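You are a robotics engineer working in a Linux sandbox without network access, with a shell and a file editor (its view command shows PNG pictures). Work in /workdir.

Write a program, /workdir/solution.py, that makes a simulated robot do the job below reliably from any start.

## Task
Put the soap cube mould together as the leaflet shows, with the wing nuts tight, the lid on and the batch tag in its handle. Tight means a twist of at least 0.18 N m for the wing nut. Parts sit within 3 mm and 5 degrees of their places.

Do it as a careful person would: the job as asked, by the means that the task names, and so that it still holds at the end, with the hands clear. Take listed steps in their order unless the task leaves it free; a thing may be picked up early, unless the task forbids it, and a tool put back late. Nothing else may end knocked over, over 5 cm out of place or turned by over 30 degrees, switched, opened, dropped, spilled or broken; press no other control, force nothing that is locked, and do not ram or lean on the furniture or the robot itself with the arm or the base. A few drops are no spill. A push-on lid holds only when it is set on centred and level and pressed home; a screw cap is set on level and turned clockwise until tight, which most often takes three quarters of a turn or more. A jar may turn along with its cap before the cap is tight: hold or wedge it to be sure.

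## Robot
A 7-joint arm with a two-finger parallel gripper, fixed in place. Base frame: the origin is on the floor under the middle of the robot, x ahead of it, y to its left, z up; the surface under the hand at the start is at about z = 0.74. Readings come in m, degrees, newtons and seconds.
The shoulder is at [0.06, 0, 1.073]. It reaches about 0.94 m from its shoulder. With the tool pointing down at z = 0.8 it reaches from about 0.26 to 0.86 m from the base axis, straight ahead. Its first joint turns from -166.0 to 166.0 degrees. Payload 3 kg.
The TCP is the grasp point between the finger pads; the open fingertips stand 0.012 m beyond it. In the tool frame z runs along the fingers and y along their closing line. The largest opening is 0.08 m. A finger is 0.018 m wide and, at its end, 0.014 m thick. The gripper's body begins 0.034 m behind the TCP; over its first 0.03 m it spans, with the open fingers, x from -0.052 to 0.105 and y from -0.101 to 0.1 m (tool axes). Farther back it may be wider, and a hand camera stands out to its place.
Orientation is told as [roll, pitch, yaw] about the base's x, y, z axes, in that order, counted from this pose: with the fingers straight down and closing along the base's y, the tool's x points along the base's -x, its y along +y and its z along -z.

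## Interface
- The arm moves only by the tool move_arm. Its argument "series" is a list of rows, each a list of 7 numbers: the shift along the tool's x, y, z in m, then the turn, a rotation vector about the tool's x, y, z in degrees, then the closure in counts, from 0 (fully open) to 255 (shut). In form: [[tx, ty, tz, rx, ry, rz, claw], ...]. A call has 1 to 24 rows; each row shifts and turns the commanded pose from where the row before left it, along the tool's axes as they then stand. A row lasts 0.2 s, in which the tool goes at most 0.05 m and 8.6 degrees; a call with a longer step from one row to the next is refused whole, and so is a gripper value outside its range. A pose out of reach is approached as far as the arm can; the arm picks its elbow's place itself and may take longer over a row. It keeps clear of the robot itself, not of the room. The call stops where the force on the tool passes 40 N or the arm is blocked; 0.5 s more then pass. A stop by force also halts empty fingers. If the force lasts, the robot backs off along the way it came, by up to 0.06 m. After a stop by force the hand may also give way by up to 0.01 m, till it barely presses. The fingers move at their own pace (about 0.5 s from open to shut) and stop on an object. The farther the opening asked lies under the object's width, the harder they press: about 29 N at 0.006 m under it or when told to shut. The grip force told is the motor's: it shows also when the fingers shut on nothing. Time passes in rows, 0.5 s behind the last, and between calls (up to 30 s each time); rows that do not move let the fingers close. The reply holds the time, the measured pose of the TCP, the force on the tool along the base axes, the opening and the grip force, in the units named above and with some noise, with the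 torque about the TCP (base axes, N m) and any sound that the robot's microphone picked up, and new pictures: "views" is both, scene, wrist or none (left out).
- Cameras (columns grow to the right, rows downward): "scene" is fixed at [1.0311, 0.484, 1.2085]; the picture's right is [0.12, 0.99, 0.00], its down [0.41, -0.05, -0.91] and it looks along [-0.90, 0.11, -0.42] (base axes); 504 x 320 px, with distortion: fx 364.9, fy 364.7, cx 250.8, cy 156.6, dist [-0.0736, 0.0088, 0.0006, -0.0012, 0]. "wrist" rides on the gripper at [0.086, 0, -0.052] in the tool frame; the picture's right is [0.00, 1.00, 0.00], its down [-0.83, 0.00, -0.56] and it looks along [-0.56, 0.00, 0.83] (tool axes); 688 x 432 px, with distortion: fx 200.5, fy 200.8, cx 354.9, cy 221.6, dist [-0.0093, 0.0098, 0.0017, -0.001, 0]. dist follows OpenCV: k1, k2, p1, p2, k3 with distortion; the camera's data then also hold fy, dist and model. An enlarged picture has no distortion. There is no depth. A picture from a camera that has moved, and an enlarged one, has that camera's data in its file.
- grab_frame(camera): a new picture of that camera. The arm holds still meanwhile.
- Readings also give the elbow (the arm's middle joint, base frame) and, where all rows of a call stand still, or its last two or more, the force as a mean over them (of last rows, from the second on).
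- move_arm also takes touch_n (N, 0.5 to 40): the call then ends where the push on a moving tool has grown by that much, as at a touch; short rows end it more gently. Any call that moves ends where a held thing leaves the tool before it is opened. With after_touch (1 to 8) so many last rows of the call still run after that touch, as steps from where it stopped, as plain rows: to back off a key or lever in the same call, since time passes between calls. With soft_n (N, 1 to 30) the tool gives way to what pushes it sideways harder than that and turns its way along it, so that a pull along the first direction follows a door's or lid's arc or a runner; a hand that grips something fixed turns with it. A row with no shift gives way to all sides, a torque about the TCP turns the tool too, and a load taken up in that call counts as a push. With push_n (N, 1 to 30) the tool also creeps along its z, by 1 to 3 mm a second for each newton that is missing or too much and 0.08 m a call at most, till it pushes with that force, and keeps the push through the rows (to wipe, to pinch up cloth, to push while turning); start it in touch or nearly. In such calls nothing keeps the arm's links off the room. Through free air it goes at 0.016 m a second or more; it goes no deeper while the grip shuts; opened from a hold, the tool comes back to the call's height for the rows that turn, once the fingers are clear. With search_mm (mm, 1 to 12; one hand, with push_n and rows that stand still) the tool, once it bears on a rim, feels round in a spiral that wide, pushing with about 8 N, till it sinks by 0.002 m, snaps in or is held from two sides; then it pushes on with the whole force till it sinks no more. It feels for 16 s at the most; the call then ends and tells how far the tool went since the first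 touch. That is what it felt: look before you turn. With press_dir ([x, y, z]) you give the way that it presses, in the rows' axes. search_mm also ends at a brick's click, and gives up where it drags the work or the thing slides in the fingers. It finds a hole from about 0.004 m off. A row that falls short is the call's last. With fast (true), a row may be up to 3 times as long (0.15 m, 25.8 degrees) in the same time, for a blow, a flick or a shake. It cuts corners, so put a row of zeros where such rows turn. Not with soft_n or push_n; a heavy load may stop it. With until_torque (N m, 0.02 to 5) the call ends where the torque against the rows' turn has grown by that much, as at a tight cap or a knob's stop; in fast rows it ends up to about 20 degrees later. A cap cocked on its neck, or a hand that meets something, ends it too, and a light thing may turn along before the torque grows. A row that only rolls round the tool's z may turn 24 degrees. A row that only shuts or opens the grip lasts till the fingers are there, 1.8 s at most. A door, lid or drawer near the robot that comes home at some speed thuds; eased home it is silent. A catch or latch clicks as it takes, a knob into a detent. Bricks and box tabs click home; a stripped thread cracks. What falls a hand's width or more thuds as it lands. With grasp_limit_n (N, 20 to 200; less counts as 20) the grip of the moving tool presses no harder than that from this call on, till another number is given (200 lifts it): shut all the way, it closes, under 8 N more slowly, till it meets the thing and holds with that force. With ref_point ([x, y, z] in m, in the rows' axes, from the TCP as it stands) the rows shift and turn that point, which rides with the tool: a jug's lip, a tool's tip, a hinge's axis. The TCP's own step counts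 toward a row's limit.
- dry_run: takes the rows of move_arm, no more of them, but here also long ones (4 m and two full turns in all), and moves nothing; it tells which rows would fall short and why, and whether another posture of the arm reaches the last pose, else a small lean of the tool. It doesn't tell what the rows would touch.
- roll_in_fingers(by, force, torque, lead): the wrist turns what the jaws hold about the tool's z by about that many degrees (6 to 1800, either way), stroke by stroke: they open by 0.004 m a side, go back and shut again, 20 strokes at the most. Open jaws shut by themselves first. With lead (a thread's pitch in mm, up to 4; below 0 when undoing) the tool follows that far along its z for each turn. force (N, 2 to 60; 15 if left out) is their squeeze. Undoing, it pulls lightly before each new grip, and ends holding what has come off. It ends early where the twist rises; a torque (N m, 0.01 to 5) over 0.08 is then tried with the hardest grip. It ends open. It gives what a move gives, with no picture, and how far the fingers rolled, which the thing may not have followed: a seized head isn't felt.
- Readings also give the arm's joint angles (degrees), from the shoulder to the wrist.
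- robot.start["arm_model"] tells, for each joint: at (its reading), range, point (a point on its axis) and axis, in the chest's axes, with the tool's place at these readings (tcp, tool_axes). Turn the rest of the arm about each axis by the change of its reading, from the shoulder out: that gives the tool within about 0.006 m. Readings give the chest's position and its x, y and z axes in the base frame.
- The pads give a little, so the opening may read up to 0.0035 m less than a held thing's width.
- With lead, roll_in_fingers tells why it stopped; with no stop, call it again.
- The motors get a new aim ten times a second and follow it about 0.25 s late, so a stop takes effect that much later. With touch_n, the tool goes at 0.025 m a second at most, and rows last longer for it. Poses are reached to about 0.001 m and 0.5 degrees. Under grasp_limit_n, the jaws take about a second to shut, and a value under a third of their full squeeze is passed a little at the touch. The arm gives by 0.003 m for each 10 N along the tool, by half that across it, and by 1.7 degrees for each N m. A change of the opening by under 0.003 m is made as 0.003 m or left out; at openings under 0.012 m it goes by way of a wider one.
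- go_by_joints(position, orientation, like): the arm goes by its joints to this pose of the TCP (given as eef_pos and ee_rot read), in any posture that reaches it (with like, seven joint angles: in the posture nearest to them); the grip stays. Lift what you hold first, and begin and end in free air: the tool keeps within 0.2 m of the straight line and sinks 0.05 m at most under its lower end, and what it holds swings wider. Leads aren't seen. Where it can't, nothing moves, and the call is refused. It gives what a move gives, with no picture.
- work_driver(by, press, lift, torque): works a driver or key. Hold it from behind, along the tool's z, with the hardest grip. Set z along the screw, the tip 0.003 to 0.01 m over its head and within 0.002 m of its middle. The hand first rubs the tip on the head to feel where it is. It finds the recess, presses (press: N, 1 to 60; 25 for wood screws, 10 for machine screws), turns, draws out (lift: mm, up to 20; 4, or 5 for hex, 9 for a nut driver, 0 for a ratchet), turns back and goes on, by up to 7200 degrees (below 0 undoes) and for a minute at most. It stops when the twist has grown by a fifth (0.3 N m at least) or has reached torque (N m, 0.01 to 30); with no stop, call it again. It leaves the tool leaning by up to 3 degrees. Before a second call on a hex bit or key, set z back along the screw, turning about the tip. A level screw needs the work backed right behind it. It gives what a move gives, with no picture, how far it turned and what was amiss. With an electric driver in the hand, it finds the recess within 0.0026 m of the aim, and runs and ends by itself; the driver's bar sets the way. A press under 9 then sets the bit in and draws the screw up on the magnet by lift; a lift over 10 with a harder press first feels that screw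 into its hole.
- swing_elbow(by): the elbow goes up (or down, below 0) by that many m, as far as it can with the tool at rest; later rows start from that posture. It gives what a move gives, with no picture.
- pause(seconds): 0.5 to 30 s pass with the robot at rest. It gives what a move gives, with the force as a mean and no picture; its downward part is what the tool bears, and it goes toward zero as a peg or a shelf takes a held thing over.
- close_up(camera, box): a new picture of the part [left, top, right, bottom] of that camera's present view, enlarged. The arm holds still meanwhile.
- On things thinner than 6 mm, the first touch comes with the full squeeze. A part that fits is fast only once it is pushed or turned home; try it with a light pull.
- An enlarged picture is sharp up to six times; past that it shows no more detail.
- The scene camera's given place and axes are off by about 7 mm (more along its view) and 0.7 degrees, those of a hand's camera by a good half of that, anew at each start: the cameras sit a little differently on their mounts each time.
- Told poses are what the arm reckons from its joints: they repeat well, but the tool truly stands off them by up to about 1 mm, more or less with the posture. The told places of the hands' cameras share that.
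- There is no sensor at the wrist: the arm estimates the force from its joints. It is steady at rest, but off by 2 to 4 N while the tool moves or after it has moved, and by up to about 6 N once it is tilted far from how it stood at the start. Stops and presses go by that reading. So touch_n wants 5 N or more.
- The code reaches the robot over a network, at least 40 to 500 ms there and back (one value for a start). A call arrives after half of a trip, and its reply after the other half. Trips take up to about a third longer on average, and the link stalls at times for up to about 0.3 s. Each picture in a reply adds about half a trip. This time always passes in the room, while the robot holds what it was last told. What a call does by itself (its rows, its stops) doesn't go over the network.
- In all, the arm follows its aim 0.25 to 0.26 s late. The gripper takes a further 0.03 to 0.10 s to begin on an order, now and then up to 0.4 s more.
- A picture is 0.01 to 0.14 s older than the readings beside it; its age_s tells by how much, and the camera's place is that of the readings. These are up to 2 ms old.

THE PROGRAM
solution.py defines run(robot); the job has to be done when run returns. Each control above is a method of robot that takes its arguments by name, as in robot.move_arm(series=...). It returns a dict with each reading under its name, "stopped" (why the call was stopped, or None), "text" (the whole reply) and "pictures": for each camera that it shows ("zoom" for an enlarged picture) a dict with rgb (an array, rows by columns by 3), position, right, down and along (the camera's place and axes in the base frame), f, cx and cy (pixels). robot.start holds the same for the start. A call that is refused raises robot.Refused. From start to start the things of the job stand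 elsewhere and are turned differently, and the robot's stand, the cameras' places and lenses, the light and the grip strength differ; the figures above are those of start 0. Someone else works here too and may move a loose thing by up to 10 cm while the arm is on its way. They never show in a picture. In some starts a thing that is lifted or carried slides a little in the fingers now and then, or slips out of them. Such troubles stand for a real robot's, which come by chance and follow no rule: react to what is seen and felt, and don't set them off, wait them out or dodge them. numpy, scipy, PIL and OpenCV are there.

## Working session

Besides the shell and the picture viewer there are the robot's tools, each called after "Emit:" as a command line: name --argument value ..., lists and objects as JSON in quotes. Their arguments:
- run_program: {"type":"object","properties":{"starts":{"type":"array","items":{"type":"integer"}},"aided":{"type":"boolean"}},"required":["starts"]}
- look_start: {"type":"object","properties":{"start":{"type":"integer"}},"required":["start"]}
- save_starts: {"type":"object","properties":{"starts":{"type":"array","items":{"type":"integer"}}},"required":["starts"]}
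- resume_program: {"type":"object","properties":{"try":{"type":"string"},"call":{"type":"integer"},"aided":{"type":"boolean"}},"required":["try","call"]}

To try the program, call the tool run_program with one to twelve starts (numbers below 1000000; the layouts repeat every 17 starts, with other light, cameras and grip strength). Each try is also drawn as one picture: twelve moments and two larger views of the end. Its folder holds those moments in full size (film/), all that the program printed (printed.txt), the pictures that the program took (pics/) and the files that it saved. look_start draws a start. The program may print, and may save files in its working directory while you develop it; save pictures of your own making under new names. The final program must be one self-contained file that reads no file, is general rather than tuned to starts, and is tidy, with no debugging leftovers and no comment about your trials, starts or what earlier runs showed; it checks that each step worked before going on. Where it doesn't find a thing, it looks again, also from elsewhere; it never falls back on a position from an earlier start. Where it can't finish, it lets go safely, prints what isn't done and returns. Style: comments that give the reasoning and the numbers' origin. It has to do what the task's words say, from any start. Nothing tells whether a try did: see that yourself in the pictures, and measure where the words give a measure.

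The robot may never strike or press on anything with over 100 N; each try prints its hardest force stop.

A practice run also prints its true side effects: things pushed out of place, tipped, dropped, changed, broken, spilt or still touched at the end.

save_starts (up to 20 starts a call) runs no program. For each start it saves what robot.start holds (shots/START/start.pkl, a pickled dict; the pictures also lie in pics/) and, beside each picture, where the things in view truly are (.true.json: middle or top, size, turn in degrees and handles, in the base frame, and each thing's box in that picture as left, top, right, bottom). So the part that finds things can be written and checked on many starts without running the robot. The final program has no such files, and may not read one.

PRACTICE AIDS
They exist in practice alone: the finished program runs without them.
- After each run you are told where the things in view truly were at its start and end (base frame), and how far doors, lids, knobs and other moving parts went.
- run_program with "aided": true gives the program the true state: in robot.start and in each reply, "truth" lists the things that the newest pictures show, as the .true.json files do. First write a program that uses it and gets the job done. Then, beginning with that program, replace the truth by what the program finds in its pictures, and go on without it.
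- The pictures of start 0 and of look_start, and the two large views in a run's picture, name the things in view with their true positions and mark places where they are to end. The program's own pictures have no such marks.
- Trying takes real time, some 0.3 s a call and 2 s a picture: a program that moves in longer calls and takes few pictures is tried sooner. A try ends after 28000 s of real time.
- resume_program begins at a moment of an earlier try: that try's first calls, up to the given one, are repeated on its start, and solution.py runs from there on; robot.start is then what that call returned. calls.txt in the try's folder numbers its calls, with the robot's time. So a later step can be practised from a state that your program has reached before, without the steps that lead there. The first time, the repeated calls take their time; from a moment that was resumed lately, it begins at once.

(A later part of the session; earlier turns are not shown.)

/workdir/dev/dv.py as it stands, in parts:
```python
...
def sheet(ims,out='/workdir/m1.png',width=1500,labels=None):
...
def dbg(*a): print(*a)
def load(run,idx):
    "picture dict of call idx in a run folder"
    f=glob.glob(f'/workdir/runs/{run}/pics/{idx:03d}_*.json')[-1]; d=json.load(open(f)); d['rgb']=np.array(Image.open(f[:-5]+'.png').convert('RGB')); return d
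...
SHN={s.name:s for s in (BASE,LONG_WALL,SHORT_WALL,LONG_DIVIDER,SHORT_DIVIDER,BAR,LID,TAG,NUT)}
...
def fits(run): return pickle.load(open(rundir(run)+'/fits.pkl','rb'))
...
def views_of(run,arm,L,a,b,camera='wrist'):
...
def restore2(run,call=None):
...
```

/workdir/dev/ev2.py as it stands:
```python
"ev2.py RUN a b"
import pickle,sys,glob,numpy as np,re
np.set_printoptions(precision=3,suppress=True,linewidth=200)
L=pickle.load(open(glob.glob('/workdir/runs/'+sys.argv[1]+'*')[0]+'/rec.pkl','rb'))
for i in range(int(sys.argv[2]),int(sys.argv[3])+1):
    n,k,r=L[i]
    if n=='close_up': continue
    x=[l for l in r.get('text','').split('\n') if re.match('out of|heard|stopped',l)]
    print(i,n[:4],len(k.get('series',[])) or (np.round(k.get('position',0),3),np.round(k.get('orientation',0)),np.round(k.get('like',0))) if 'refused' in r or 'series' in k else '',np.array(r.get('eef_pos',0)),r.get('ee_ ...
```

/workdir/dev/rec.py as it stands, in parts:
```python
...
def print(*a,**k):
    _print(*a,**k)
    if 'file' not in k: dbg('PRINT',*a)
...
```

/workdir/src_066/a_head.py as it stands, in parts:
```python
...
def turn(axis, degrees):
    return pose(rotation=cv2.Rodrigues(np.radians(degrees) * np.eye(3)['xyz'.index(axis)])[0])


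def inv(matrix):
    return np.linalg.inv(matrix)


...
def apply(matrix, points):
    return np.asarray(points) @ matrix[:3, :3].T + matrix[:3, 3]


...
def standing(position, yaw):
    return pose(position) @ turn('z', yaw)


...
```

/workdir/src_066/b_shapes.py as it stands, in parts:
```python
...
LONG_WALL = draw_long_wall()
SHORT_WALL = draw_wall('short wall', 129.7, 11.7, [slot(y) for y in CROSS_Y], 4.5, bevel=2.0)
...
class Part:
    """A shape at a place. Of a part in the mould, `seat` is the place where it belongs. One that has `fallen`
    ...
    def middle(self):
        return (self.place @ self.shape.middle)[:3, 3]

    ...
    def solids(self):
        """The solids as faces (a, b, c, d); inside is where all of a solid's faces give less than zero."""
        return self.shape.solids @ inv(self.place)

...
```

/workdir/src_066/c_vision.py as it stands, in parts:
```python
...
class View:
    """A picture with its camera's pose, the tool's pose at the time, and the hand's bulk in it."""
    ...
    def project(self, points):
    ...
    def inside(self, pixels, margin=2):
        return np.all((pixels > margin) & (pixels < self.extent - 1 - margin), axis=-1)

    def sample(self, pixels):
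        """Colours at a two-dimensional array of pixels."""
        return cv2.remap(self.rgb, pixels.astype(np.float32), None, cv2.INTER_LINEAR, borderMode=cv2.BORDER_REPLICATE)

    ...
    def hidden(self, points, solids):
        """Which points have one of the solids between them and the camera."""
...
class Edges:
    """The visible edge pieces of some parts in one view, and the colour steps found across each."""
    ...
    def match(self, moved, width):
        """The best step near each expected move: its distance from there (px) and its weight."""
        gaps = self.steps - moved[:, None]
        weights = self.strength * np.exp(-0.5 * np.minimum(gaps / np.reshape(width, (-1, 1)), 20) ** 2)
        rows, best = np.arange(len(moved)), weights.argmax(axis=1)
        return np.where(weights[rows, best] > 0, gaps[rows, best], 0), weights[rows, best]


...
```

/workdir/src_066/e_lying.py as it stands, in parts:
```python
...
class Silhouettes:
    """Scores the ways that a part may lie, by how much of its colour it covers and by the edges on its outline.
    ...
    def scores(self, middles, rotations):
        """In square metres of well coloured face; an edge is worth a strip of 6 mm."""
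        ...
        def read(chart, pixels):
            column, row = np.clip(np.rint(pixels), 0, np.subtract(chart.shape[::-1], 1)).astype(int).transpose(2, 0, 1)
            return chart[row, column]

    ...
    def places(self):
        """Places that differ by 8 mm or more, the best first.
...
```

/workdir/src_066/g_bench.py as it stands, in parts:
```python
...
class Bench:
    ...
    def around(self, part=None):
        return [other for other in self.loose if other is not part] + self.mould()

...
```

View /workdir/m1.png

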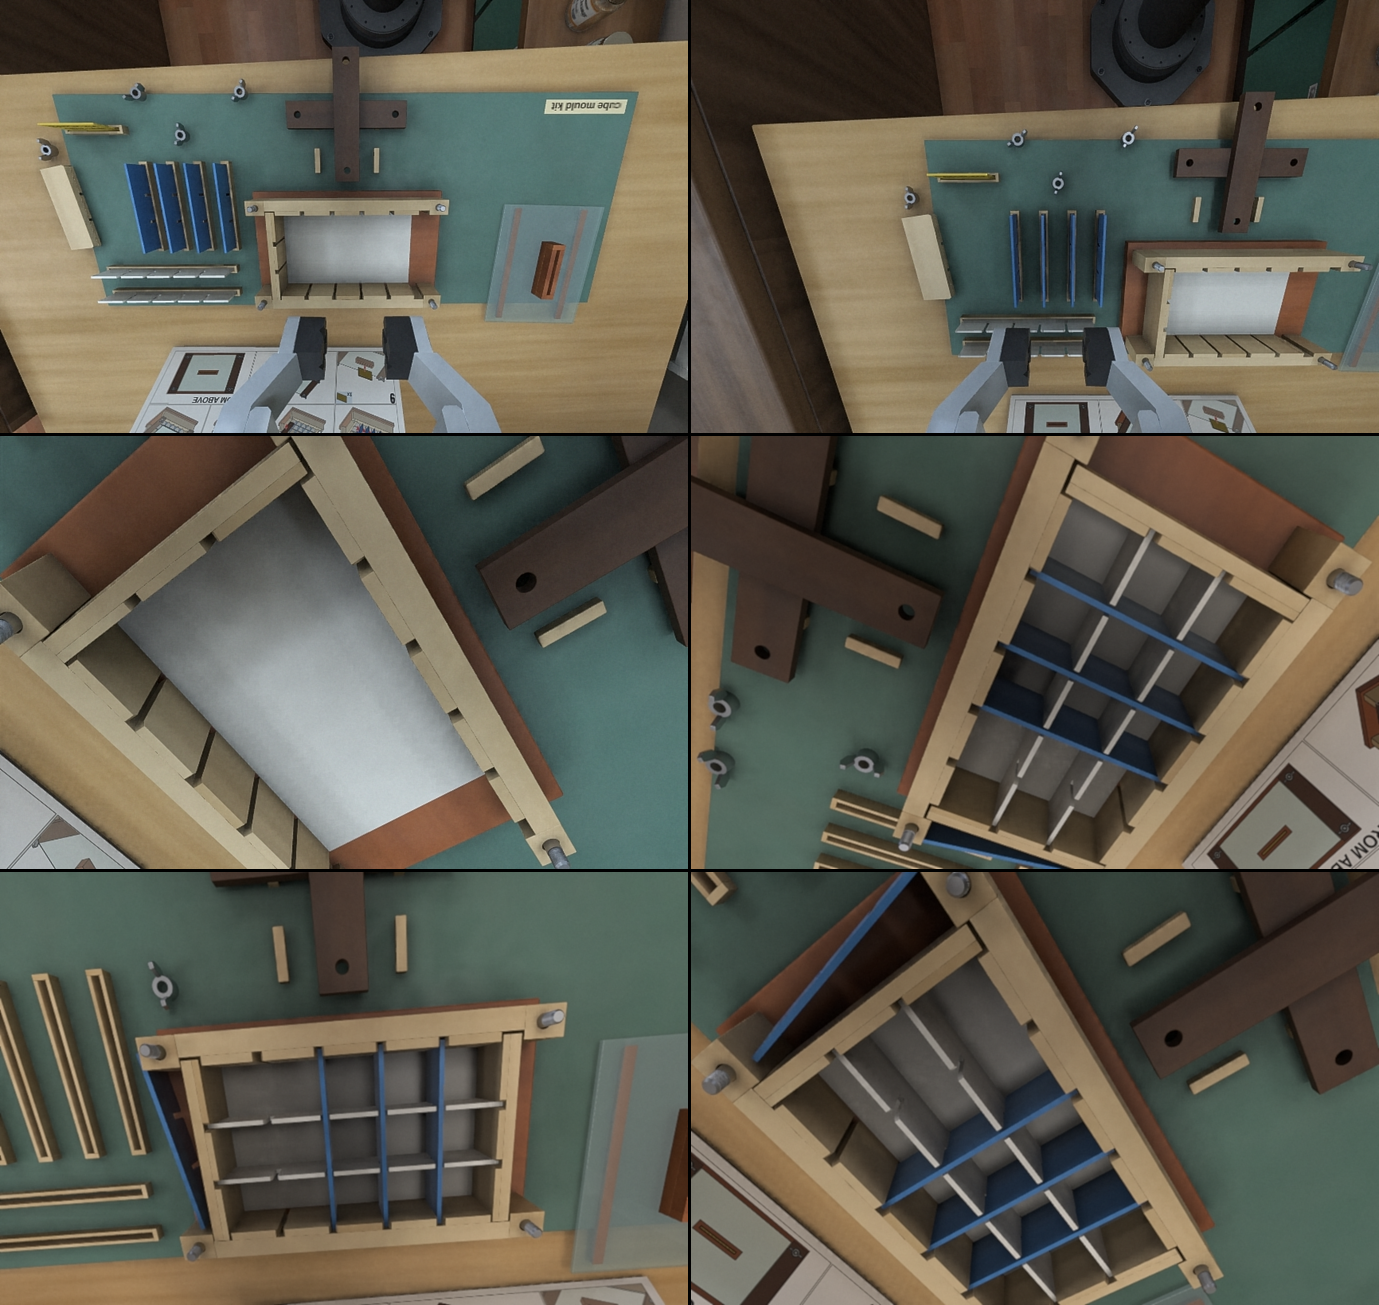

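```bash
cd /workdir && cat src/e_lying.py; grep -n "^class Edges" -A75 src/c_vision.py; grep -n "def found" -B2 -A42 src/c_vision.py; grep -n "^class Part" -A48 src/b_shapes.py
```

```text
# ------------------------------------------------------------------------- parts that have fallen

# The base's two colours. The tag's face is a deeper yellow than its top edge.
BOARD, LINING = draw_plain('board', (290, 180, 16.5)), draw_plain('liner', (200, 120, LINER))
FACE_TONES = {**TONES, TAG: (0.13, -0.87, -0.04), BOARD: TONES[BASE], LINING: (0, 0, 0), NUT: STEEL}
HANDLE_MIDDLE, HANDLE_SIZE = np.array([(0, 0, 5), (92, 19, 26)]) * MM  # from the lid's middle


class Silhouettes:
    """Scores the ways that a part may lie, by how much of its colour it covers and by the edges on its outline.

    The part is taken for a plain box. Of the lid only the handle has a colour.
    """

    def __init__(self, shape, views, white, known):
        self.shape = shape
        centre, size = (HANDLE_MIDDLE, HANDLE_SIZE) if shape is LID else (0, shape.size)
        points, normals = [], []  # patches of the box's faces; a normal's length is its patch's area
        for axis, side in itertools.product(range(3), (-1, 1)):
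            counts = np.where(np.arange(3) == axis, 1, np.minimum(np.ceil(size / 0.012), 8))
            grid = np.array(list(itertools.product(*((np.arange(count) + 0.5) / count - 0.5 for count in counts))))
            grid[:, axis] = side / 2
            points.append(centre + grid * size)
            normals.append(np.tile(np.eye(3)[axis] * side * np.prod(size) / size[axis] / len(grid), (len(grid), 1)))
        drawing, every = (shape, 3) if shape is LID else (draw_plain('box', size / MM, 25), 1)
        self.points, self.normals = np.float32(np.concatenate(points)), np.float32(np.concatenate(normals))
        self.outline = np.float32(apply(inv(shape.middle), drawing.points)[::every])
        self.reaches = np.float32(drawing.reaches[::every])
        self.charts = [self._charts(view, white, known) for view in views]

    def _charts(self, view, white, known):
        """What each pixel gives for being covered, and for lying on the outline."""
        per_mm = view.per_mm(view.ground(view.extent / 2, TABLE + 0.03))
        tone = np.subtract(FACE_TONES[self.shape], (0, 0, 0.3))  # most faces get less light than the top
        colours = cv2.GaussianBlur(view.rgb, None, 0.7)
        alike = np.minimum(2 * likeness(colours, tone, white, 0.09, 0.6), 1).astype(np.float32)
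        # The colour says little where a known part has it too, or in a patch that is wider than any part.
        explained = np.zeros_like(alike)
        base = next(part for part in known if part.shape is BASE)
        for part in [Part(BOARD, raised(base.place, -BOARD.size[2])), Part(LINING, base.place), *known]:
            pixels = view.project(part.corners())
            if part is not base and np.abs(pixels).max() < 5 * view.extent[0]:
                same = np.linalg.norm(np.subtract(FACE_TONES[part.shape], tone)[:2]) < 0.1
                cv2.fillConvexPoly(explained, cv2.convexHull(np.rint(pixels).astype(np.int32)), int(same))
        explained = np.maximum(ndimage.maximum_filter(explained, int(4 * per_mm) + 1),
                               ndimage.grey_opening(ndimage.median_filter(alike, 3), int(65 * per_mm)))
        shows = view.shows(np.stack(np.meshgrid(*map(np.arange, view.extent)), axis=-1))
        cover = (alike * (1 - 0.85 * explained) - 0.5 * (1 - alike)) * shows
        return view, cv2.GaussianBlur(cover, None, 2.5 * per_mm) * shows, view.edge_chart(per_mm, 1.5) * shows

    def scores(self, middles, rotations):
        """In square metres of well coloured face; an edge is worth a strip of 6 mm."""
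        rotations, middles = np.float32(rotations.as_matrix()).transpose(0, 2, 1), np.float32(middles[:, None])
        points, outline, total = self.points @ rotations + middles, self.outline @ rotations + middles, 0

        def read(chart, pixels):
            column, row = np.clip(np.rint(pixels), 0, np.subtract(chart.shape[::-1], 1)).astype(int).transpose(2, 0, 1)
            return chart[row, column]

        for view, cover, edges in self.charts:
            areas = np.maximum(np.sum(self.normals @ rotations * unit(view.eye - middles), axis=-1), 0)
            pixels = view.project(outline)
            along = (view.project(outline + self.reaches @ rotations) - pixels) @ (1, 1j)
            agreement = np.real(step_across(along) * read(edges, pixels))
            total += (np.sum(read(cover, view.project(points)) * areas, axis=1)
                      + 0.04 * agreement @ np.linalg.norm(self.reaches, axis=1))
        # Its lowest point lies between the table and the top of the mould.
        lowest = outline[..., 2].min(axis=1)
        return total / len(self.charts) - 0.1 * np.abs(lowest - np.clip(lowest, TABLE, TABLE + 0.085))

    def places(self):
        """Places that differ by 8 mm or more, the best first.

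        6000 are strewn over the coloured pixels. The better ones then try random steps, which shrink from 12 to 1 mm.
        """
        random, middles = np.random.default_rng(0), []
        for view, cover, _ in self.charts:
            weights = np.maximum(cover.ravel().astype(float) - 0.1, 1e-9)
            chosen = random.choice(cover.size, 6000 // len(self.charts), p=weights / weights.sum())
            rows, columns = np.unravel_index(chosen, cover.shape)
            middles.extend(view.ground(np.c_[columns, rows], TABLE + random.uniform(0.005, 0.11, len(rows))))
        middles, count = np.array(middles), len(middles)
        rolls = random.normal(0, 15, count) if self.shape is LID else random.uniform(0, 180, count)
        yaws, pitches = random.uniform(0, 180, count), random.normal(0, 20, count)
        rotations = Rotation.from_euler('ZYX', np.c_[yaws, pitches, rolls], degrees=True)
        scores = self.scores(middles, rotations)
        for generation, reach in enumerate(np.geomspace(0.012, 0.001, 40)):
            count = max(40, int(300 * 0.85 ** generation))
            tries = 1200 // count
            parents = np.repeat(np.argsort(-scores)[:count], tries)
            steps = random.normal(0, reach, (len(parents), 6)) * (random.random((len(parents), 6)) < 0.5)
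            steps[::tries] = 0
            middles = middles[parents] + rotations[parents].apply(steps[:, :3] * (1.5, 1, 1))
            rotations = rotations[parents] * Rotation.from_rotvec(steps[:, 3:] / self.shape.radii)
            scores = self.scores(middles, rotations)
            fittest = scores.reshape(count, tries).argmax(axis=1) + np.arange(count) * tries
            middles, rotations, scores = middles[fittest], rotations[fittest], scores[fittest]
        found = []
        for index in np.argsort(-scores):
            place = pose(middles[index], rotations[index].as_matrix()) @ inv(self.shape.middle)
            corners = apply(place, self.shape.corners())
            if all(np.linalg.norm(corners[:, None] - other, axis=2).min(axis=1).max() > 0.008 for other in found):
                found.append(corners)
                yield place


def ink_on(tag, views, white):
    """How much print shows where a tag at this place has its first line; its foot is blank."""
    line, ink = apply(tag, np.array([[(x, 0, z) for x in range(-32, 33)] for z in range(34, 48)]) * MM), 0
    for view in views:
        colours = view.sample(view.project(line))
        paper = ndimage.grey_closing(colours, (7, 7, 1))
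        ink += np.sum(likeness(paper, FACE_TONES[TAG], white, 0.2, 1.0) * (1 - colours[..., 1] / (paper[..., 1] + 1)))
    return ink


def flips_of(shape, place, views, white):
    """The ways round that a part may have within one box. Grooves and slots tell them apart in a fit; the bar is
    alike on both sides."""
    half_turns = np.eye(4), *(turn(axis, 180) for axis in 'zxy')
    flips = [place @ shape.middle @ half_turn @ inv(shape.middle) for half_turn in half_turns]
    if shape is TAG:
        return [max(flips, key=lambda flip: ink_on(flip, views, white))]
    return [max(flips, key=lambda flip: flip[2, 2])] if shape in (BAR, LID) else flips


def fit_fallen(shape, boxes, views, white, known):
    """The best fit of a part that lies any way round in one of these boxes."""
    spread, fits = np.r_[np.full(3, 0.004), np.degrees(0.004 / shape.radii)], []
    for box in boxes:
        for place in flips_of(shape, box, views, white):
            for search in ((0.008, 0.003, 0.003, 0, 0, 0), None, None):
                fit = Fit(views, [Freedom([Part(shape, place)], spread, search, place @ shape.middle)], known)
                place = fit.place
            fits.append(fit)
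    return max(fits, key=lambda fit: fit.merit_of(fit.parts))
85:class Edges:
86-    """The visible edge pieces of some parts in one view, and the colour steps found across each."""
87-    STEP = 0.5      # px between the samples of a profile
88-    FAINT = 0.012   # colour change per px, as a part of the brightness, that is just told from grain
89-
90-    def __init__(self, view, parts, others, reach):
91-        self.view = view
92-        points, reaches, owners, crosswise = [], [], [], []
93-        for index, part in enumerate(parts):
94-            middles, halves = part.shape.edges(apply(inv(part.place), view.eye))
95-            points.append(apply(part.place, middles))
96-            reaches.append(halves @ part.place[:3, :3].T)
97-            owners.append(np.full(len(middles), index))
98-            crosswise.append(np.abs(unit(halves)[:, 0]) < 0.7)
99-        points, reaches, owners, crosswise = (np.concatenate(each) for each in (points, reaches, owners, crosswise))
100-        pixels = view.project(points)
101-        along = view.project(points + reaches) - pixels
102-        keep = view.inside(pixels, 4) & (np.linalg.norm(along, axis=1) > 0.25)
103-        solids = np.concatenate([view.hand, *(part.solids() for part in [*parts, *others])])
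104-        keep[keep] = ~view.hidden(points[keep], solids)
105-        self.points, self.pixels, self.owners, along = points[keep], pixels[keep], owners[keep], along[keep]
106-        self.normals, self.crosswise = unit(along[:, ::-1] * (1, -1)), crosswise[keep]
107-        self.pixel_size = np.linalg.norm(self.points - view.eye, axis=1) / view.focal[0]
108-        if keep.any():
109-            self._find_steps(along, min(60, 3 + reach / self.pixel_size.min()))
110-
111-    def _find_steps(self, along, span):
112-        count = int(span / self.STEP) + 4
113-        self.offsets = np.arange(-count, count + 1) * self.STEP
114-        across = self.pixels[:, None] + self.offsets[:, None] * self.normals[:, None]
115-        profile = np.mean([self.view.sample(across + part * along[:, None]) for part in np.linspace(-1, 1, 5)], axis=0)
116-        slope = np.linalg.norm(ndimage.gaussian_filter1d(profile, 1.4, axis=1, order=1), axis=2) / self.STEP
117-        contrast = slope / (np.linalg.norm(profile, axis=2) + 40)
118-        before, after = np.roll(slope, 1, axis=1), np.roll(slope, -1, axis=1)
119-        peak = (slope > before) & (slope >= after) & (contrast > 0.5 * self.FAINT) & self.view.inside(across)
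120-        peak[:, [0, -1]] = False
121-        # A parabola through three samples places each step to about a twentieth of a pixel.
122-        self.steps = self.offsets + 0.5 * self.STEP * (before - after) / np.minimum(before - 2 * slope + after, -1e-6)
123-        self.strength = np.where(peak, contrast ** 2 / (contrast ** 2 + (2 * self.FAINT) ** 2), 0)
124-
125-    def jacobian(self, pivot):
126-        """How many px each piece moves across itself for a step (m, degrees) made in the pivot's frame."""
127-        local = apply(inv(pivot), self.points)
128-        moves = [np.tile(axis, (len(local), 1)) for axis in np.eye(3)]
129-        moves += [np.cross(axis, local) * np.pi / 180 for axis in np.eye(3)]
130-        tiny = 1e-5
131-        return np.stack([np.sum((self.view.project(self.points + tiny * move @ pivot[:3, :3].T) - self.pixels)
132-                                * self.normals, axis=1) / tiny for move in moves], axis=1)
133-
134-    def votes(self, steps, jacobian, blur):
135-        """For each step, the sum of the strengths found where it would move the pieces."""
136-        moving = np.any(jacobian, axis=1)
137-        width = np.maximum(0.7, blur / self.pixel_size[moving, None]) / self.STEP
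138-        strength, table = self.strength[moving], self.strength[moving]
139-        for k in range(1, min(int(2.5 * width.max(initial=0)) + 1, len(self.offsets))):
140-            weight = np.exp(-0.5 * (k / width) ** 2)
141-            table[:, k:] = np.maximum(table[:, k:], weight * strength[:, :-k])
142-            table[:, :-k] = np.maximum(table[:, :-k], weight * strength[:, k:])
143-        moved = steps @ jacobian[moving].T.astype(np.float32)
144-        index = np.clip(np.rint((moved - self.offsets[0]) / self.STEP).astype(np.int32), 0, len(self.offsets) - 1)
145-        return table[np.arange(len(table)), index].sum(axis=-1)
146-
147-    def match(self, moved, width):
148-        """The best step near each expected move: its distance from there (px) and its weight."""
149-        gaps = self.steps - moved[:, None]
150-        weights = self.strength * np.exp(-0.5 * np.minimum(gaps / np.reshape(width, (-1, 1)), 20) ** 2)
151-        rows, best = np.arange(len(moved)), weights.argmax(axis=1)
152-        return np.where(weights[rows, best] > 0, gaps[rows, best], 0), weights[rows, best]
153-
154-
155-class Freedom:
156-    """A way in which some parts may be off together, in all views or in just one.
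157-
158-    `spread` is how far (m, degrees, along and about the pivot's axes) they may be expected to be off;
159-    a zero holds that direction. `search` is how far to try every pose first, which keeps a row of like
160-    edges from catching the fit.
198-        return place
199-
200:    def found(self, parts):
201-        """How many visible edge pieces of these parts were found, and how many there are."""
202-        mine = np.isin(self.owners, [self.parts.index(part) for part in parts])
203-        return self.weights[mine].sum(), mine.sum()
204-
205-    def support_of(self, parts):
206-        """The share of their visible edges that was found, 0 to 1; a handful of edges proves nothing."""
207-        found, count = self.found(parts)
208-        return found / max(count, 20)
209-
210-    def merit_of(self, parts):
211-        """For choosing between poses: a missing edge counts against one, or the one that shows most would win."""
212-        found, count = self.found(parts)
213-        return found - 0.36 * count
214-
215-    @property
216-    def place(self):
217-        return self.place_of(self.parts[0])
218-
219-    @property
220-    def support(self):
221-        return self.support_of(self.parts)
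222-
223-    @property
224-    def cross_support(self):
225-        """The support of the edges across a part. Its long edges fit as well when it is shifted along them."""
226-        return self.weights[self.crosswise].sum() / max(self.crosswise.sum(), 4)
227-
228-    def _edges(self, reach, freedoms):
229-        """For each view: the edges, and how they move with these freedoms."""
230-        for view in self.views:
231-            parts = [Part(part.shape, self.place_of(part, view)) for part in self.parts]
232-            edges = Edges(view, parts, self.others, reach)
233-            if len(edges.points):
234-                moved = (np.array([freedom.moves(part, view) for part in self.parts]) for freedom in freedoms)
235-                yield edges, np.hstack([edges.jacobian(freedom.motion @ freedom.pivot) * mask[edges.owners, None]
236-                                        for freedom, mask in zip(freedoms, moved)])
237-
238-    def _search(self, freedom):
239-        arm = max(np.linalg.norm(part.shape.size[:2]) / 2 for part in freedom.parts) * np.pi / 180
240-        lengths = np.array(freedom.search) * (1, 1, 1, arm, arm, arm)
241-        # A grid of some 4000 poses, evenly spaced in what they move the edges by.
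242-        pitch = max(0.3 * MM, (np.prod(2 * lengths[lengths > 0]) / 4000) ** (1 / np.count_nonzero(lengths)))
266:class Part:
267-    """A shape at a place. Of a part in the mould, `seat` is the place where it belongs. One that has `fallen`
268-    may lie any way; all others stand on their foot."""
269-
270-    def __init__(self, shape, place, seat=None, fallen=False):
271-        self.shape, self.place, self.seat, self.fallen = shape, place, seat, fallen
272-
273-    def middle(self):
274-        return (self.place @ self.shape.middle)[:3, 3]
275-
276-    def corners(self):
277-        return apply(self.place, self.shape.corners())
278-
279-    def stands_over(self, point, margin):
280-        return np.max(ConvexHull(self.corners()[:, :2]).equations @ (*point[:2], 1)) < margin
281-
282-    def solids(self):
283-        """The solids as faces (a, b, c, d); inside is where all of a solid's faces give less than zero."""
284-        return self.shape.solids @ inv(self.place)
285-
286-    def gaps(self, points):
287-        """About how far each point is from the part; below zero it is inside."""
288-        solids = self.solids()
289-        depths = (points @ solids[..., :3].reshape(-1, 3).T).reshape(len(points), -1, Shape.FACES) + solids[..., 3]
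290-        return depths.max(axis=2).min(axis=1)
291-
292-    def gap_to(self, others):
293-        """About the least distance to the other parts."""
294-        pairs = (pair for other in others for pair in ((self, other), (other, self)))
295-        return min((one.gaps(apply(other.place, other.shape.points)).min() for one, other in pairs), default=1.0)
296-
297-    def is_among(self, others):
298-        """Whether it is one of the others over again. That shows in no gap, as the two then share all their edges."""
299-        return any(other.shape is self.shape and np.linalg.norm(self.middle() - other.middle()) < 5 * MM
300-                   for other in others)
301-
302-    def moved(self, slide):
303-        return Part(self.shape, shift(*slide) @ self.place, fallen=True)
```

```bash
cd /workdir && cat > dev/t80.py <<'E'
"visible share of measured fallen parts"
exec(open('/workdir/dev/dv.py').read())
import re
R=[]
for d in sorted(glob.glob('/workdir/runs/0[56]*')):
    if not os.path.exists(d+'/fits.pkl') or int(os.path.basename(d)[:3])<57: continue
    T=[l for l in open(d+'/dbg.txt')]
    M=[(i,l) for i,l in enumerate(T) if ' measured ' in l]
    if not M: continue
    F=pickle.load(open(d+'/fits.pkl','rb')); L=pickle.load(open(d+'/rec.pkl','rb'))
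    P={p['ordinal']:p for n,k,r in L[1:] for p in r.get('pictures',{}).values()}
    for i,l in M:
        sup=float(l.split()[-1]); call,k=map(int,re.match(r'\[(\d+)\|(\d+)',l).groups())
        if sup<.55: continue
        name=l.split('measured ')[1].split(' near')[0]; at=np.array(l.split(' at [')[1].split(']')[0].split(),float)*1e-3; near=np.array(l.split('near [')[1].split(']')[0].split(),float)*1e-3
        C=[f for f in F[:k+1] if f['call']==call and f['parts'][0][0]==name]
        if not C: continue
        f=min(C,key=lambda f:np.linalg.norm(Part(SHN[name],f['parts'][0][1]).middle()-at)+abs(f['support']-sup)*.05)
        V=[View({**P[o],'rgb':np.zeros((432,688,3),np.uint8)},c,t,op) for o,c,t,op in f['views']]
        part=Part(SHN[name],f['parts'][0][1]); O=[Part(SHN[n],p) for n,p in f['others'] if n in SHN]
        a=sum(len(Edges(v,[part],O,.001).points) for v in V); b=sum(len(Edges(v,[part],[],.001).points) for v in V)
        nxt=next((x for x in T[i+1:] if 'lifted' in x or 'PRINT' in x or 'dragged' in x),'')
        R.append((a/max(b,1),sup,a,name,os.path.basename(d),call,round(np.linalg.norm((at-near)[:2])*1e3),nxt.split('] ',1)[-1][:36].strip()))
print(len(R))
for r in sorted(R)[:42]: print(round(r[0],2),*r[1:])
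print('far from spot:'); 
for r in R:
    if r[6]>50 and r[1]>.68 and r[0]>.3: print(round(r[0],2),*r[1:])
E
python3 dev/t80.py; python3 dev/ev2.py 066_start144 452 458; sed -n 190,192p runs/066_start144/dbg.txt | cut -c1-200
```

```text
453 go_b  [0.236 0.672 0.952] [1.2, 7.8, 98.8] [ 75.  37.   1.  81.  -2.  70. -22.] 
454 move 2 [0.236 0.672 0.952] [1.3, 7.8, 98.9] [ 75.  37.   1.  81.  -2.  70. -22.] 
455 move 1 [0.236 0.672 0.952] [1.3, 7.8, 98.9] [ 75.  37.   1.  81.  -2.  70. -22.] 
456 move 5 [0.236 0.672 0.841] [1.3, 7.8, 98.9] [ 76.  46.  -0.  83.  -2.  59. -22.] 
457 move 7 [0.236 0.67  0.832] [1.4, 7.9, 98.9] [ 76.  46.  -0.  83.  -2.  58. -22.]  stopped in row 5: the force on the tool changed by as much as was asked; the commanded pose now lies on the row's line, as far along as the tool got
458 move 3 [0.236 0.674 0.856] [1.3, 7.8, 98.9] [ 76.  45.   0.  82.  -2.  61. -22.] 
[452|557] ===== short divider grasp -32 8 8 46.0 yaw 99 way 0.0 fallen t 781.7
[457|557]    stopped: stopped in row 5: the force on the tool changed by as much as was aske [ 2.6 -0.5  1. ] [-0.06  0.52  0.11] 25.3
[457|557] PRINT the fingers met something beside the short divider; looking againTraceback (most recent call last):
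  File "/workdir/dev/t80.py", line 13, in <module>
    sup=float(l.split()[-1]); call,k=map(int,re.match(r'\[(\d+)\|(\d+)',l).groups())
ValueError: could not convert string to float: 'again'
```

```bash
cd /workdir && sed -i "s/if ' measured ' in l\]/if ']   measured ' in l]/" dev/t80.py && python3 dev/t80.py; sed -n 250,265p src/b_shapes.py;  grep -n "^def draw_divider" -A14 src/b_shapes.py
```

```text
249
0.06 0.91 19 short wall 066_start143 200 89 PRINT the hand finds no room at the
0.07 0.9 19 short wall 066_start143 252 97 PRINT the hand finds no room at the
0.11 0.92 33 short wall 066_start143 307 96 PRINT the hand finds no room at the
0.15 0.91 46 short wall 066_start143 359 92 PRINT the hand finds no room at the
0.26 0.91 51 short wall 066_start143 466 92 PRINT the hand finds no room at the
0.3 0.7 28 long wall 062_start9 108 56 dragged [ 0.36 19.72 -6.15] [ 0.5
0.31 0.75 80 short wall 066_start143 414 85 PRINT the hand finds no room at the
0.33 0.79 31 long wall 062_start9 129 20 dragged [ 6.72  8.83 -1.95] [-1.6
0.44 0.71 121 clamp bar 059_start7 2612 59 dragged [-12.59 -43.33  -2.6 ] [2.
0.45 0.84 204 long divider 059_start7 306 97 dragged [-92.25  24.68 -21.87] [ 0
0.46 0.62 160 clamp bar 063_start128 81 53 PRINT the long wall is not where it
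0.51 0.65 80 long wall 061_start9 392 132 PRINT GAVE UP long wall the hand fin
0.55 0.7 89 long wall 061_start9 326 135 PRINT the hand finds no room at the
0.55 0.62 153 clamp bar 059_start7 2405 88 dragged [177.49 -23.91 -30.65] [-0
0.56 0.83 55 long wall 062_start9 151 4 lifted 50.3 [-0.3 -0.1 -3.2] [-0.1
0.57 0.56 220 long wall 060_start16 249 87 PRINT the hand finds no room at the
0.58 0.55 204 long wall 060_start16 334 87 lifted 0.0 [ 0.  -0.7 -1.4] [0.25
0.6 0.87 270 long divider 059_start7 324 94 dragged [-94.02  18.77 -21.6 ] [ 0
0.61 0.85 57 long wall 061_start10 107 0 lifted 49.9 [ 1.1 -2.6 -1.1] [ 0.3
0.62 0.55 191 clamp bar 059_start7 2315 81 lifted 0.0 [-0.4 -1.2  0.7] [ 0.
0.63 0.59 276 long divider 059_start7 342 99 PRINT the long divider is not where
0.65 0.87 188 short divider 059_start2 402 42 PRINT the hand finds no room at the
0.73 0.73 181 short divider 066_start144 353 131 PRINT the hand finds no room at the
0.74 0.87 234 clamp bar 059_start7 547 28 lifted 2.2 [-0.2 -1.4 -0.8] [ 0.2
0.75 0.6 258 clamp bar 059_start2 703 0 dragged [-87.78  40.11  -9.38] [ 1
0.75 0.92 519 long wall 062_start3 177 0 PRINT GAVE UP long wall the hand fin
0.78 0.81 264 clamp bar 059_start7 2433 2 dragged [177.49 -23.91 -30.65] [-0
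0.78 0.87 398 long divider 059_start15 305 1 PRINT the hand finds no room at the
0.79 0.82 404 long divider 059_start15 269 42 PRINT the hand finds no room at the
0.81 0.88 414 long divider 059_start4 301 1 PRINT the hand finds no room at the
0.82 0.85 248 short wall 059_start11 228 6 lifted 13.4 [ 0.6 -1.7  2. ] [ 0.2
0.84 0.83 261 clamp bar 059_start7 499 9 lifted 2.2 [-0.2 -1.4 -0.8] [ 0.2
0.84 0.72 188 short divider 066_start144 385 160 PRINT the hand finds no room at the
0.85 0.85 242 short wall 059_start11 173 5 lifted 13.9 [ 2.2 -2.  -1.5] [ 0.2
0.85 0.86 276 short divider 065_start153 287 44 dragged [ 0.37 32.49 -1.13] [-0.2
0.88 0.83 288 short wall 059_start11 387 1 dragged [14.54  7.2   1.27] [ 1.3
0.89 0.55 443 long wall 060_start16 229 23 PRINT the hand finds no room at the
0.89 0.88 282 short divider 065_start153 305 8 lifted 28.9 [ 1.5 -0.4  0. ] [ 0.1
0.9 0.82 304 clamp bar 059_start7 2630 10 lifted 35.1 [ 0.3 -0.9 -0.9] [ 0.0
0.91 0.73 165 short divider 066_start144 420 193 PRINT the hand finds no room at the
0.91 0.83 300 short wall 059_start11 405 9 lifted 11.2 [-0.4 -1.5  0.5] [ 0.0
0.93 0.55 323 long wall 063_start128 158 121 lifted 19.9 [-1.8  0.3 -2.8] [ 0.
far from spot:
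1.0 0.81 291 short divider 059_start11 745 87 lifted 2.4 [-0.5  0.1 -0.1] [-0.08
1.0 0.79 291 short divider 059_start11 809 56 lifted 2.4 [ 2.3 -2.4  0.8] [ 0.26
1.0 0.74 302 clamp bar 059_start2 636 62 PRINT the hand finds no room at the
1.0 0.76 302 clamp bar 059_start2 668 63 PRINT the hand finds no room at the
1.0 0.8 196 clamp bar 059_start2 713 172 dragged [-87.78  40.11  -9.38] [ 1
0.45 0.84 204 long divider 059_start7 306 97 dragged [-92.25  24.68 -21.87] [ 0
0.6 0.87 270 long divider 059_start7 324 94 dragged [-94.02  18.77 -21.6 ] [ 0
1.0 0.87 294 short divider 059_start7 519 78 lifted 2.2 [-0.2 -1.4 -0.8] [ 0.2
0.44 0.71 121 clamp bar 059_start7 2612 59 dragged [-12.59 -43.33  -2.6 ] [2.
1.0 0.84 595 long wall 061_start7 107 153 lifted 50.0 [ 0.5 -0.9 -0.5] [ 0.1
1.0 0.85 94 long wall 061_start9 108 112 lifted 49.9 [ 0.3 -0.5 -4.5] [ 0.1
0.55 0.7 89 long wall 061_start9 326 135 PRINT the hand finds no room at the
0.96 0.88 89 long wall 062_start7 110 137 lifted 50.0 [-0.2 -1.  -2.3] [ 0.3
0.3 0.7 28 long wall 062_start9 108 56 dragged [ 0.36 19.72 -6.15] [ 0.5
1.0 0.81 283 short divider 063_start122 290 90 lifted 1.7 [-0.8 -0.4 -1.4] [-0.01
1.0 0.84 273 short divider 063_start131 465 121 lifted 2.2 [ 1.  -1.4 -1.2] [0.4
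1.0 0.86 286 short divider 065_start152 289 55 lifted 2.4 [ 0.1 -1.   0.8] [ 0.07
1.0 0.87 317 short divider 065_start153 353 113 dragged [12.03 -2.92  1.2 ] [1.9 1
1.0 0.8 326 short divider 065_start153 456 85 dragged [12.35 -0.56  1.45] [-0.1
0.31 0.75 80 short wall 066_start143 414 85 PRINT the hand finds no room at the
0.73 0.73 181 short divider 066_start144 353 131 PRINT the hand finds no room at the
0.84 0.72 188 short divider 066_start144 385 160 PRINT the hand finds no room at the
0.91 0.73 165 short divider 066_start144 420 193 PRINT the hand finds no room at the
0.99 0.92 285 short divider 066_start144 452 107 PRINT the fingers met something besi
1.0 0.9 257 short divider 066_start144 494 142 PRINT the hand finds no room at the
1.0 0.88 234 short divider 066_start144 526 149 PRINT the hand finds no room at the
1.0 0.89 288 short divider 066_start144 571 140 PRINT Stopped: the hand finds no roo
1.0 0.87 288 short divider 066_start158 295 89 lifted 2.2 [-1.8 -1.8  1.1] [ 0.19
1.0 0.88 272 short divider 066_start160 270 130 lifted 2.4 [-1.  -2.  -0.7] [ 0.35
@functools.lru_cache
def draw_hand(opening):
    """The fingers, the body and the camera on its stalk, in the tool's frame; the opening is in mm."""
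    shape = Shape('hand', (0, 0, 0))
    inner = opening / 2
    for side in (-1, 1):
        shape.prism((-9.3, 9.3), (side * inner, side * (inner + 14.5)), (-7, 12.3))
        shape.solid([(x, side * (inner + y), z)
                     for x in (-11, 11) for y, z in ((8, -6), (15, -6), (27, -27), (27, -34), (10, -34))])
    shape.prism((-21, 21), (-101, 101), (-42, -34))
    shape.prism((-32, 32), (-101, 101), (-110, -42))
    shape.prism((-52, -32), (-25, 25), (-110, -45))
    shape.prism((32, 105), (-45, 45), (-90, -38))
    return shape


141:def draw_divider(name, length, crossings, slots_up):
142-    """A 3 mm plate, 44 mm high, slotted to half its height."""
143-    shape = Shape(name, (length, 3, 44))
144-    half = length / 2
145-    spine, rim = (0, 44) if slots_up else (44, 0)
146-    throat = rim + (-3 if slots_up else 3)
147-    shape.block((-half, half), (-1.5, 1.5), (spine, 22))
148-    outline = [(half, spine), (-half, spine)]
149-    for mouth_0, side_0, side_1, mouth_1 in teeth(half, [slot(x) for x in crossings]):
150-        shape.block((mouth_0, mouth_1), (-1.5, 1.5), (spine, rim))
151-        outline += [(side_0, 22), (side_0, throat), (mouth_0, rim), (mouth_1, rim), (side_1, throat), (side_1, 22)]
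152-    for y in (-1.5, 1.5):
153-        shape.loop([(x, y, z) for x, z in outline])
154-    for x, z in outline:
155-        if z == 44:
```

```bash
cd /workdir && grep -n "^def likeness" -B12 -A14 src/e_find.py; cat > dev/t81.py <<'E'
exec(open('/workdir/dev/dv.py').read())
run='066_start143'
arm,bench,L=restore2(run)
bench.loose=[p for p in bench.loose if p.shape is not SHORT_WALL]
V=views_of(run,arm,L,152,170); print(len(V))
t=time.time(); S=Silhouettes(SHORT_WALL,V,bench.white,bench.around()); print(time.time()-t)
P=list(itertools.islice(S.places(),12)); print(time.time()-t)
def sc(p): m=p@SHORT_WALL.middle; return S.scores(m[None,:3,3],Rotation.from_matrix(m[None,:3,:3]))[0]*1e3
for p in P: print(Part(SHORT_WALL,p).middle()*1e3,round(sc(p),2))
best=max((sc(standing((.585+dx,.648+dy,.752),95+da)@turn('x',r)@inv(SHORT_WALL.middle)),dx,dy,da,r) for dx in np.arange(-4,5)*.001 for dy in (-.002,0,.002) for da in (-1,0,1) for r in (80,90,100))
print(best)
ims=[]
for v,c,e in S.charts[-2:]:
    ims+=[v.rgb,np.repeat(np.clip(128+c*250,0,255)[...,None],3,2)]
sheet(ims,width=1400)
E
python3 dev/t81.py
```

```text
3-# ------------------------------------------------------------------------------ finding the things
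4-
5-# The colours of faces that point up, against the white of the base's liner, as the logarithms of
6-# red / green, blue / green and green. Light and shade change the first two by about 0.04 only.
7-TONES = {BASE: (0.42, -0.29, -0.73), LONG_WALL: (0.1, -0.19, -0.06), SHORT_WALL: (0.1, -0.19, -0.06),
8-         LONG_DIVIDER: (0, 0, 0), SHORT_DIVIDER: (-0.36, 0.34, -0.5), BAR: (0.19, -0.08, -1.0),
9-         LID: (0.44, -0.27, -0.9), TAG: (0.1, -0.6, -0.04)}
10-# The height of each part's top face, and a line along it that has the part's colour: (half length, y), all in mm.
11-TOP_FACES = {BASE: (0, 100, 75), LONG_WALL: (50, 110, 0), SHORT_WALL: (50, 60, 0), LONG_DIVIDER: (44, 100, 0),
12-             SHORT_DIVIDER: (44, 60, 0), BAR: (10, 55, 0), LID: (LID_HEIGHT, 42, 6), TAG: (50, 34, 0)}
13-
14-
15:def likeness(colours, tone, white, tolerance, shade=0.5):
16-    """How like a tone each colour is, 0 to 1."""
17-    red, green, blue = np.moveaxis(np.log((np.array(colours) + 2) / white), -1, 0)
18-    off_hue = ((red - green - tone[0]) ** 2 + (blue - green - tone[1]) ** 2) / tolerance ** 2
19-    return np.exp(-0.5 * (off_hue + ((green - tone[2]) / shade) ** 2))
20-
21-
22-class LevelMap:
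23-    """Views laid onto one level plane. What lies in that plane falls on the same spot in all of them."""
24-    PITCH = 2 * MM
25-
26-    def __init__(self, views, frame, half_size):
27-        if not views:
28-            raise Trouble('the arm got to no place to look from')
29-        self.corner = frame @ shift(*np.negative(half_size))
6
0.6284768581390381
4.380038261413574
[ 44.35 479.97 751.06] 4.52
[ 33.12 478.78 749.04] 4.48
[ 43.07 479.98 752.77] 4.44
[ 28.61 480.4  752.02] 4.43
[235.3  474.88 750.77] 4.26
[229.93 476.05 749.79] 4.17
[230.05 478.22 758.88] 4.09
[ 48.91 483.23 763.65] 4.04
[227.21 478.91 750.6 ] 4.03
[236.44 478.38 760.64] 4.01
[235.43 474.04 758.51] 3.94
[257.07 478.79 762.4 ] 3.94
(np.float64(2.6687998805228923), np.float64(0.001), 0, -1, 100)
```

View /workdir/m1.png

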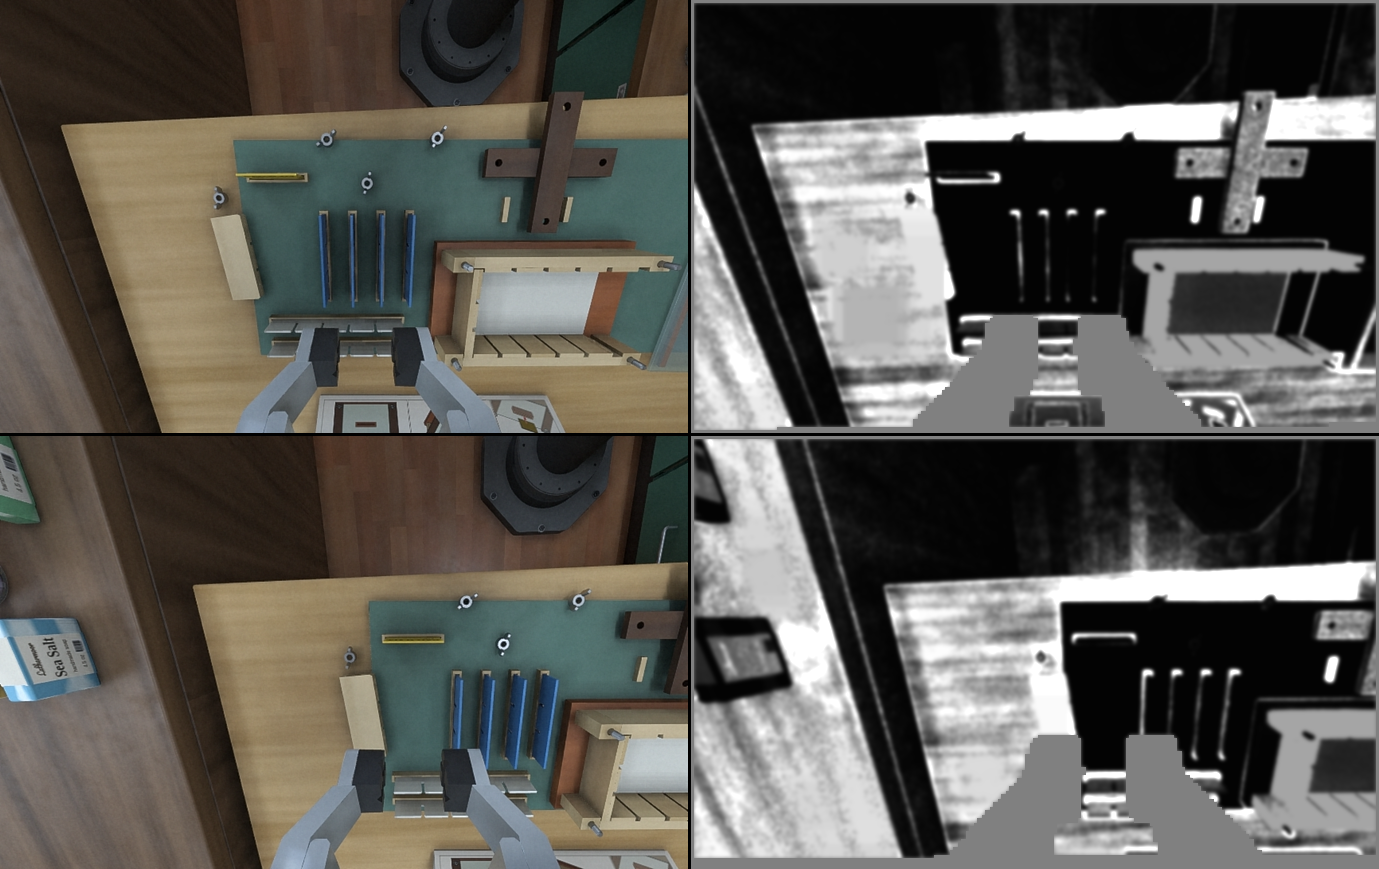

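```bash
cd /workdir && grep -n "^def find_mat_and_table" -B4 -A26 src/e_find.py; cat > dev/t82.py <<'E'
exec(open('/workdir/dev/dv.py').read())
def tones(c,white):
    r,g,b=np.moveaxis(np.log((np.array(c)+2)/white),-1,0); return np.c_[r-g,b-g,g]
def pc(T): return ' '.join('%5.2f/%5.2f/%5.2f'%tuple(np.percentile(T[:,i],[10,50,90])) for i in (0,1))+' %5.2f'%np.median(T[:,2])
for d in sorted(glob.glob('/workdir/runs/066*')):
    run=os.path.basename(d); S=pickle.load(open(d+'/states.pkl','rb')); k=min(S)
    arm,bench,L=restore2(run,k); V=views_of(run,arm,L,0,k)[-5:]
    def samp(P):
        out=[]
        for v in V:
            px=v.project(P); ok=v.inside(px,4)&~v.hidden(P,np.concatenate([v.hand,*(p.solids() for p in bench.around())]))
            if ok.any(): out.append(v.sample(px[ok][None])[0])
        return tones(np.concatenate(out),bench.white)
    strip=apply(bench.table.place,np.array([(x,y,0.001) for x in np.arange(.02,1.1,.01) for y in (.01,.02,.03)]))
    yard=apply(bench.table.place,np.array([(x,y,0.001) for x in np.arange(.02,.15,.01) for y in np.arange(.05,.35,.01)]))
    W=[p for p in bench.loose if p.shape in (LONG_WALL,SHORT_WALL)]
    top=np.concatenate([apply(p.place,p.shape.size*np.array([(x,0,1.01) for x in np.linspace(-.4,.4,15)])) for p in W])
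    side=np.concatenate([apply(p.place,p.shape.size*np.array([(x,y,z) for x in np.linspace(-.4,.4,15) for y in (-.56,.56) for z in (.3,.7)])) for p in W])
    print(run[-3:],'strip',pc(samp(strip)),'| yard',pc(samp(yard))[18:],'| top',pc(samp(top)),'| side',pc(samp(side)))
E
python3 dev/t82.py
```

```text
122-NUT_MIDDLE = shift(z=9 * MM)
123-NUT_HULL = NUT.points[ConvexHull(NUT.points).vertices]
124-
125-
126:def find_mat_and_table(views, floor, half_size, white):
127-    """The mat, which lies in this floor (a pose), and the table, from its front edge at the mat's right-hand end."""
128-    chart = LevelMap(views, floor, half_size)
129-    patch = apply(inv(floor), chart.largest_patch(chart.likeness(MAT, white, 0.07)))
130-    yaw = min(np.arange(-15, 15, 0.2), key=lambda yaw: np.prod(np.ptp(apply(turn('z', -yaw), patch)[:, :2], axis=0)))
131-    frame, patch = floor @ standing((0, 0, -MAT_THICKNESS), yaw), apply(turn('z', -yaw), patch)
132-    low, high = patch.min(axis=0), patch.max(axis=0)
133-    mat = Part(draw_plain('mat', np.r_[(high - low)[:2], MAT_THICKNESS] / MM, 25), frame @ shift(*(low + high)[:2] / 2))
134-    # The mat lies about 40 mm from the edge.
135-    table = Part(TABLE_SLAB, frame @ shift(high[0], low[1] - 0.04))
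136-    edge = Freedom([table], (0, 0.03, 0, 0, 0, 2), (0, 0.035, 0, 0, 0, 3), table.place @ shift(0.1))
137-    fit = Fit(nearest_views(views, edge.pivot, 1), [edge])
138-    dbg('  mat', low[:2] * 1e3, high[:2] * 1e3, yaw, 'table edge', mmdeg(edge.step)[[1, 5]], fit.support)
139-    return mat, Part(TABLE_SLAB, fit.place)
140-
141-
142-class Ground:
143-    """What a round of views shows of the table: its heights, the bare spots of the mat, and where nuts may be."""
144-
145-    def __init__(self, views, floor, half_size, white, known):
146-        chart = LevelMap(views, floor, half_size)
147-        mat, table = (chart.likeness(tone, white, 0.07) for tone in (MAT, TABLE_TOP))
148-        ground = np.maximum(mat, table)
149-        # What isn't the colour of the ground there is taken for a rack, except along the blurred rims.
150-        off_table, off_mat = chart.outside(ground), chart.outside(mat)
151-        covered = (ndimage.median_filter(np.where(off_mat < -0.008, mat, ground), 5) < 0.3) & (off_table < -0.008)
152-        heights = np.select([off_table > 0.003, covered, off_mat > 0.003], [-1, RACK_HEIGHT, -MAT_THICKNESS])
143 strip  0.16/ 0.17/ 0.27 -0.33/-0.30/-0.24 -0.20 | yard -0.31/-0.27/-0.22 -0.18 | top  0.09/ 0.10/ 0.11 -0.20/-0.18/-0.16  0.00 | side -0.09/ 0.04/ 0.14 -0.30/-0.18/-0.11 -1.00
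144 strip  0.18/ 0.20/ 0.30 -0.35/-0.31/-0.18 -0.30 | yard -0.31/-0.28/-0.23 -0.26 | top  0.10/ 0.11/ 0.12 -0.21/-0.19/-0.17 -0.04 | side -0.05/ 0.08/ 0.15 -0.29/-0.21/-0.13 -0.93
155 strip  0.17/ 0.18/ 0.31 -0.36/-0.32/-0.28 -0.19 | yard -0.33/-0.30/-0.26 -0.16 | top  0.09/ 0.10/ 0.11 -0.23/-0.20/-0.18  0.04 | side -0.06/ 0.06/ 0.16 -0.33/-0.21/-0.14 -1.00
156 strip  0.18/ 0.20/ 0.32 -0.35/-0.32/-0.17 -0.22 | yard -0.33/-0.29/-0.25 -0.19 | top  0.10/ 0.11/ 0.12 -0.23/-0.20/-0.19 -0.01 | side -0.00/ 0.09/ 0.16 -0.32/-0.23/-0.15 -0.83
157 strip  0.16/ 0.17/ 0.28 -0.35/-0.32/-0.18 -0.23 | yard -0.33/-0.29/-0.25 -0.19 | top  0.08/ 0.10/ 0.10 -0.21/-0.18/-0.17 -0.01 | side -0.08/ 0.07/ 0.16 -0.33/-0.21/-0.15 -0.86
158 strip  0.17/ 0.18/ 0.30 -0.35/-0.31/-0.19 -0.11 | yard -0.32/-0.29/-0.25 -0.10 | top  0.09/ 0.10/ 0.11 -0.20/-0.18/-0.17  0.02 | side  0.02/ 0.08/ 0.16 -0.31/-0.24/-0.17 -0.84
159 strip  0.17/ 0.19/ 0.31 -0.35/-0.31/-0.17 -0.25 | yard -0.31/-0.28/-0.24 -0.20 | top  0.10/ 0.11/ 0.12 -0.20/-0.18/-0.16 -0.05 | side  0.00/ 0.09/ 0.17 -0.32/-0.25/-0.15 -0.94
160 strip  0.17/ 0.18/ 0.29 -0.33/-0.31/-0.25 -0.14 | yard -0.32/-0.28/-0.24 -0.13 | top  0.09/ 0.10/ 0.11 -0.22/-0.20/-0.17  0.02 | side -0.09/ 0.05/ 0.15 -0.31/-0.24/-0.14 -1.05
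161 strip  0.16/ 0.17/ 0.29 -0.34/-0.30/-0.19 -0.24 | yard -0.31/-0.28/-0.24 -0.20 | top  0.09/ 0.10/ 0.11 -0.20/-0.17/-0.16 -0.06 | side -0.04/ 0.06/ 0.15 -0.30/-0.20/-0.14 -0.92
162 strip  0.17/ 0.18/ 0.29 -0.34/-0.31/-0.17 -0.37 | yard -0.32/-0.29/-0.24 -0.27 | top  0.08/ 0.10/ 0.11 -0.21/-0.19/-0.17 -0.09 | side -0.08/ 0.05/ 0.15 -0.32/-0.21/-0.14 -1.08
163 strip  0.16/ 0.18/ 0.28 -0.34/-0.31/-0.19 -0.14 | yard -0.31/-0.28/-0.25 -0.09 | top  0.09/ 0.10/ 0.11 -0.21/-0.18/-0.16  0.02 | side -0.09/ 0.05/ 0.17 -0.33/-0.19/-0.12 -0.87
164 strip  0.17/ 0.19/ 0.30 -0.34/-0.31/-0.18 -0.20 | yard -0.32/-0.29/-0.25 -0.17 | top  0.09/ 0.10/ 0.11 -0.21/-0.19/-0.17 -0.05 | side -0.07/ 0.07/ 0.16 -0.31/-0.20/-0.13 -0.94
```

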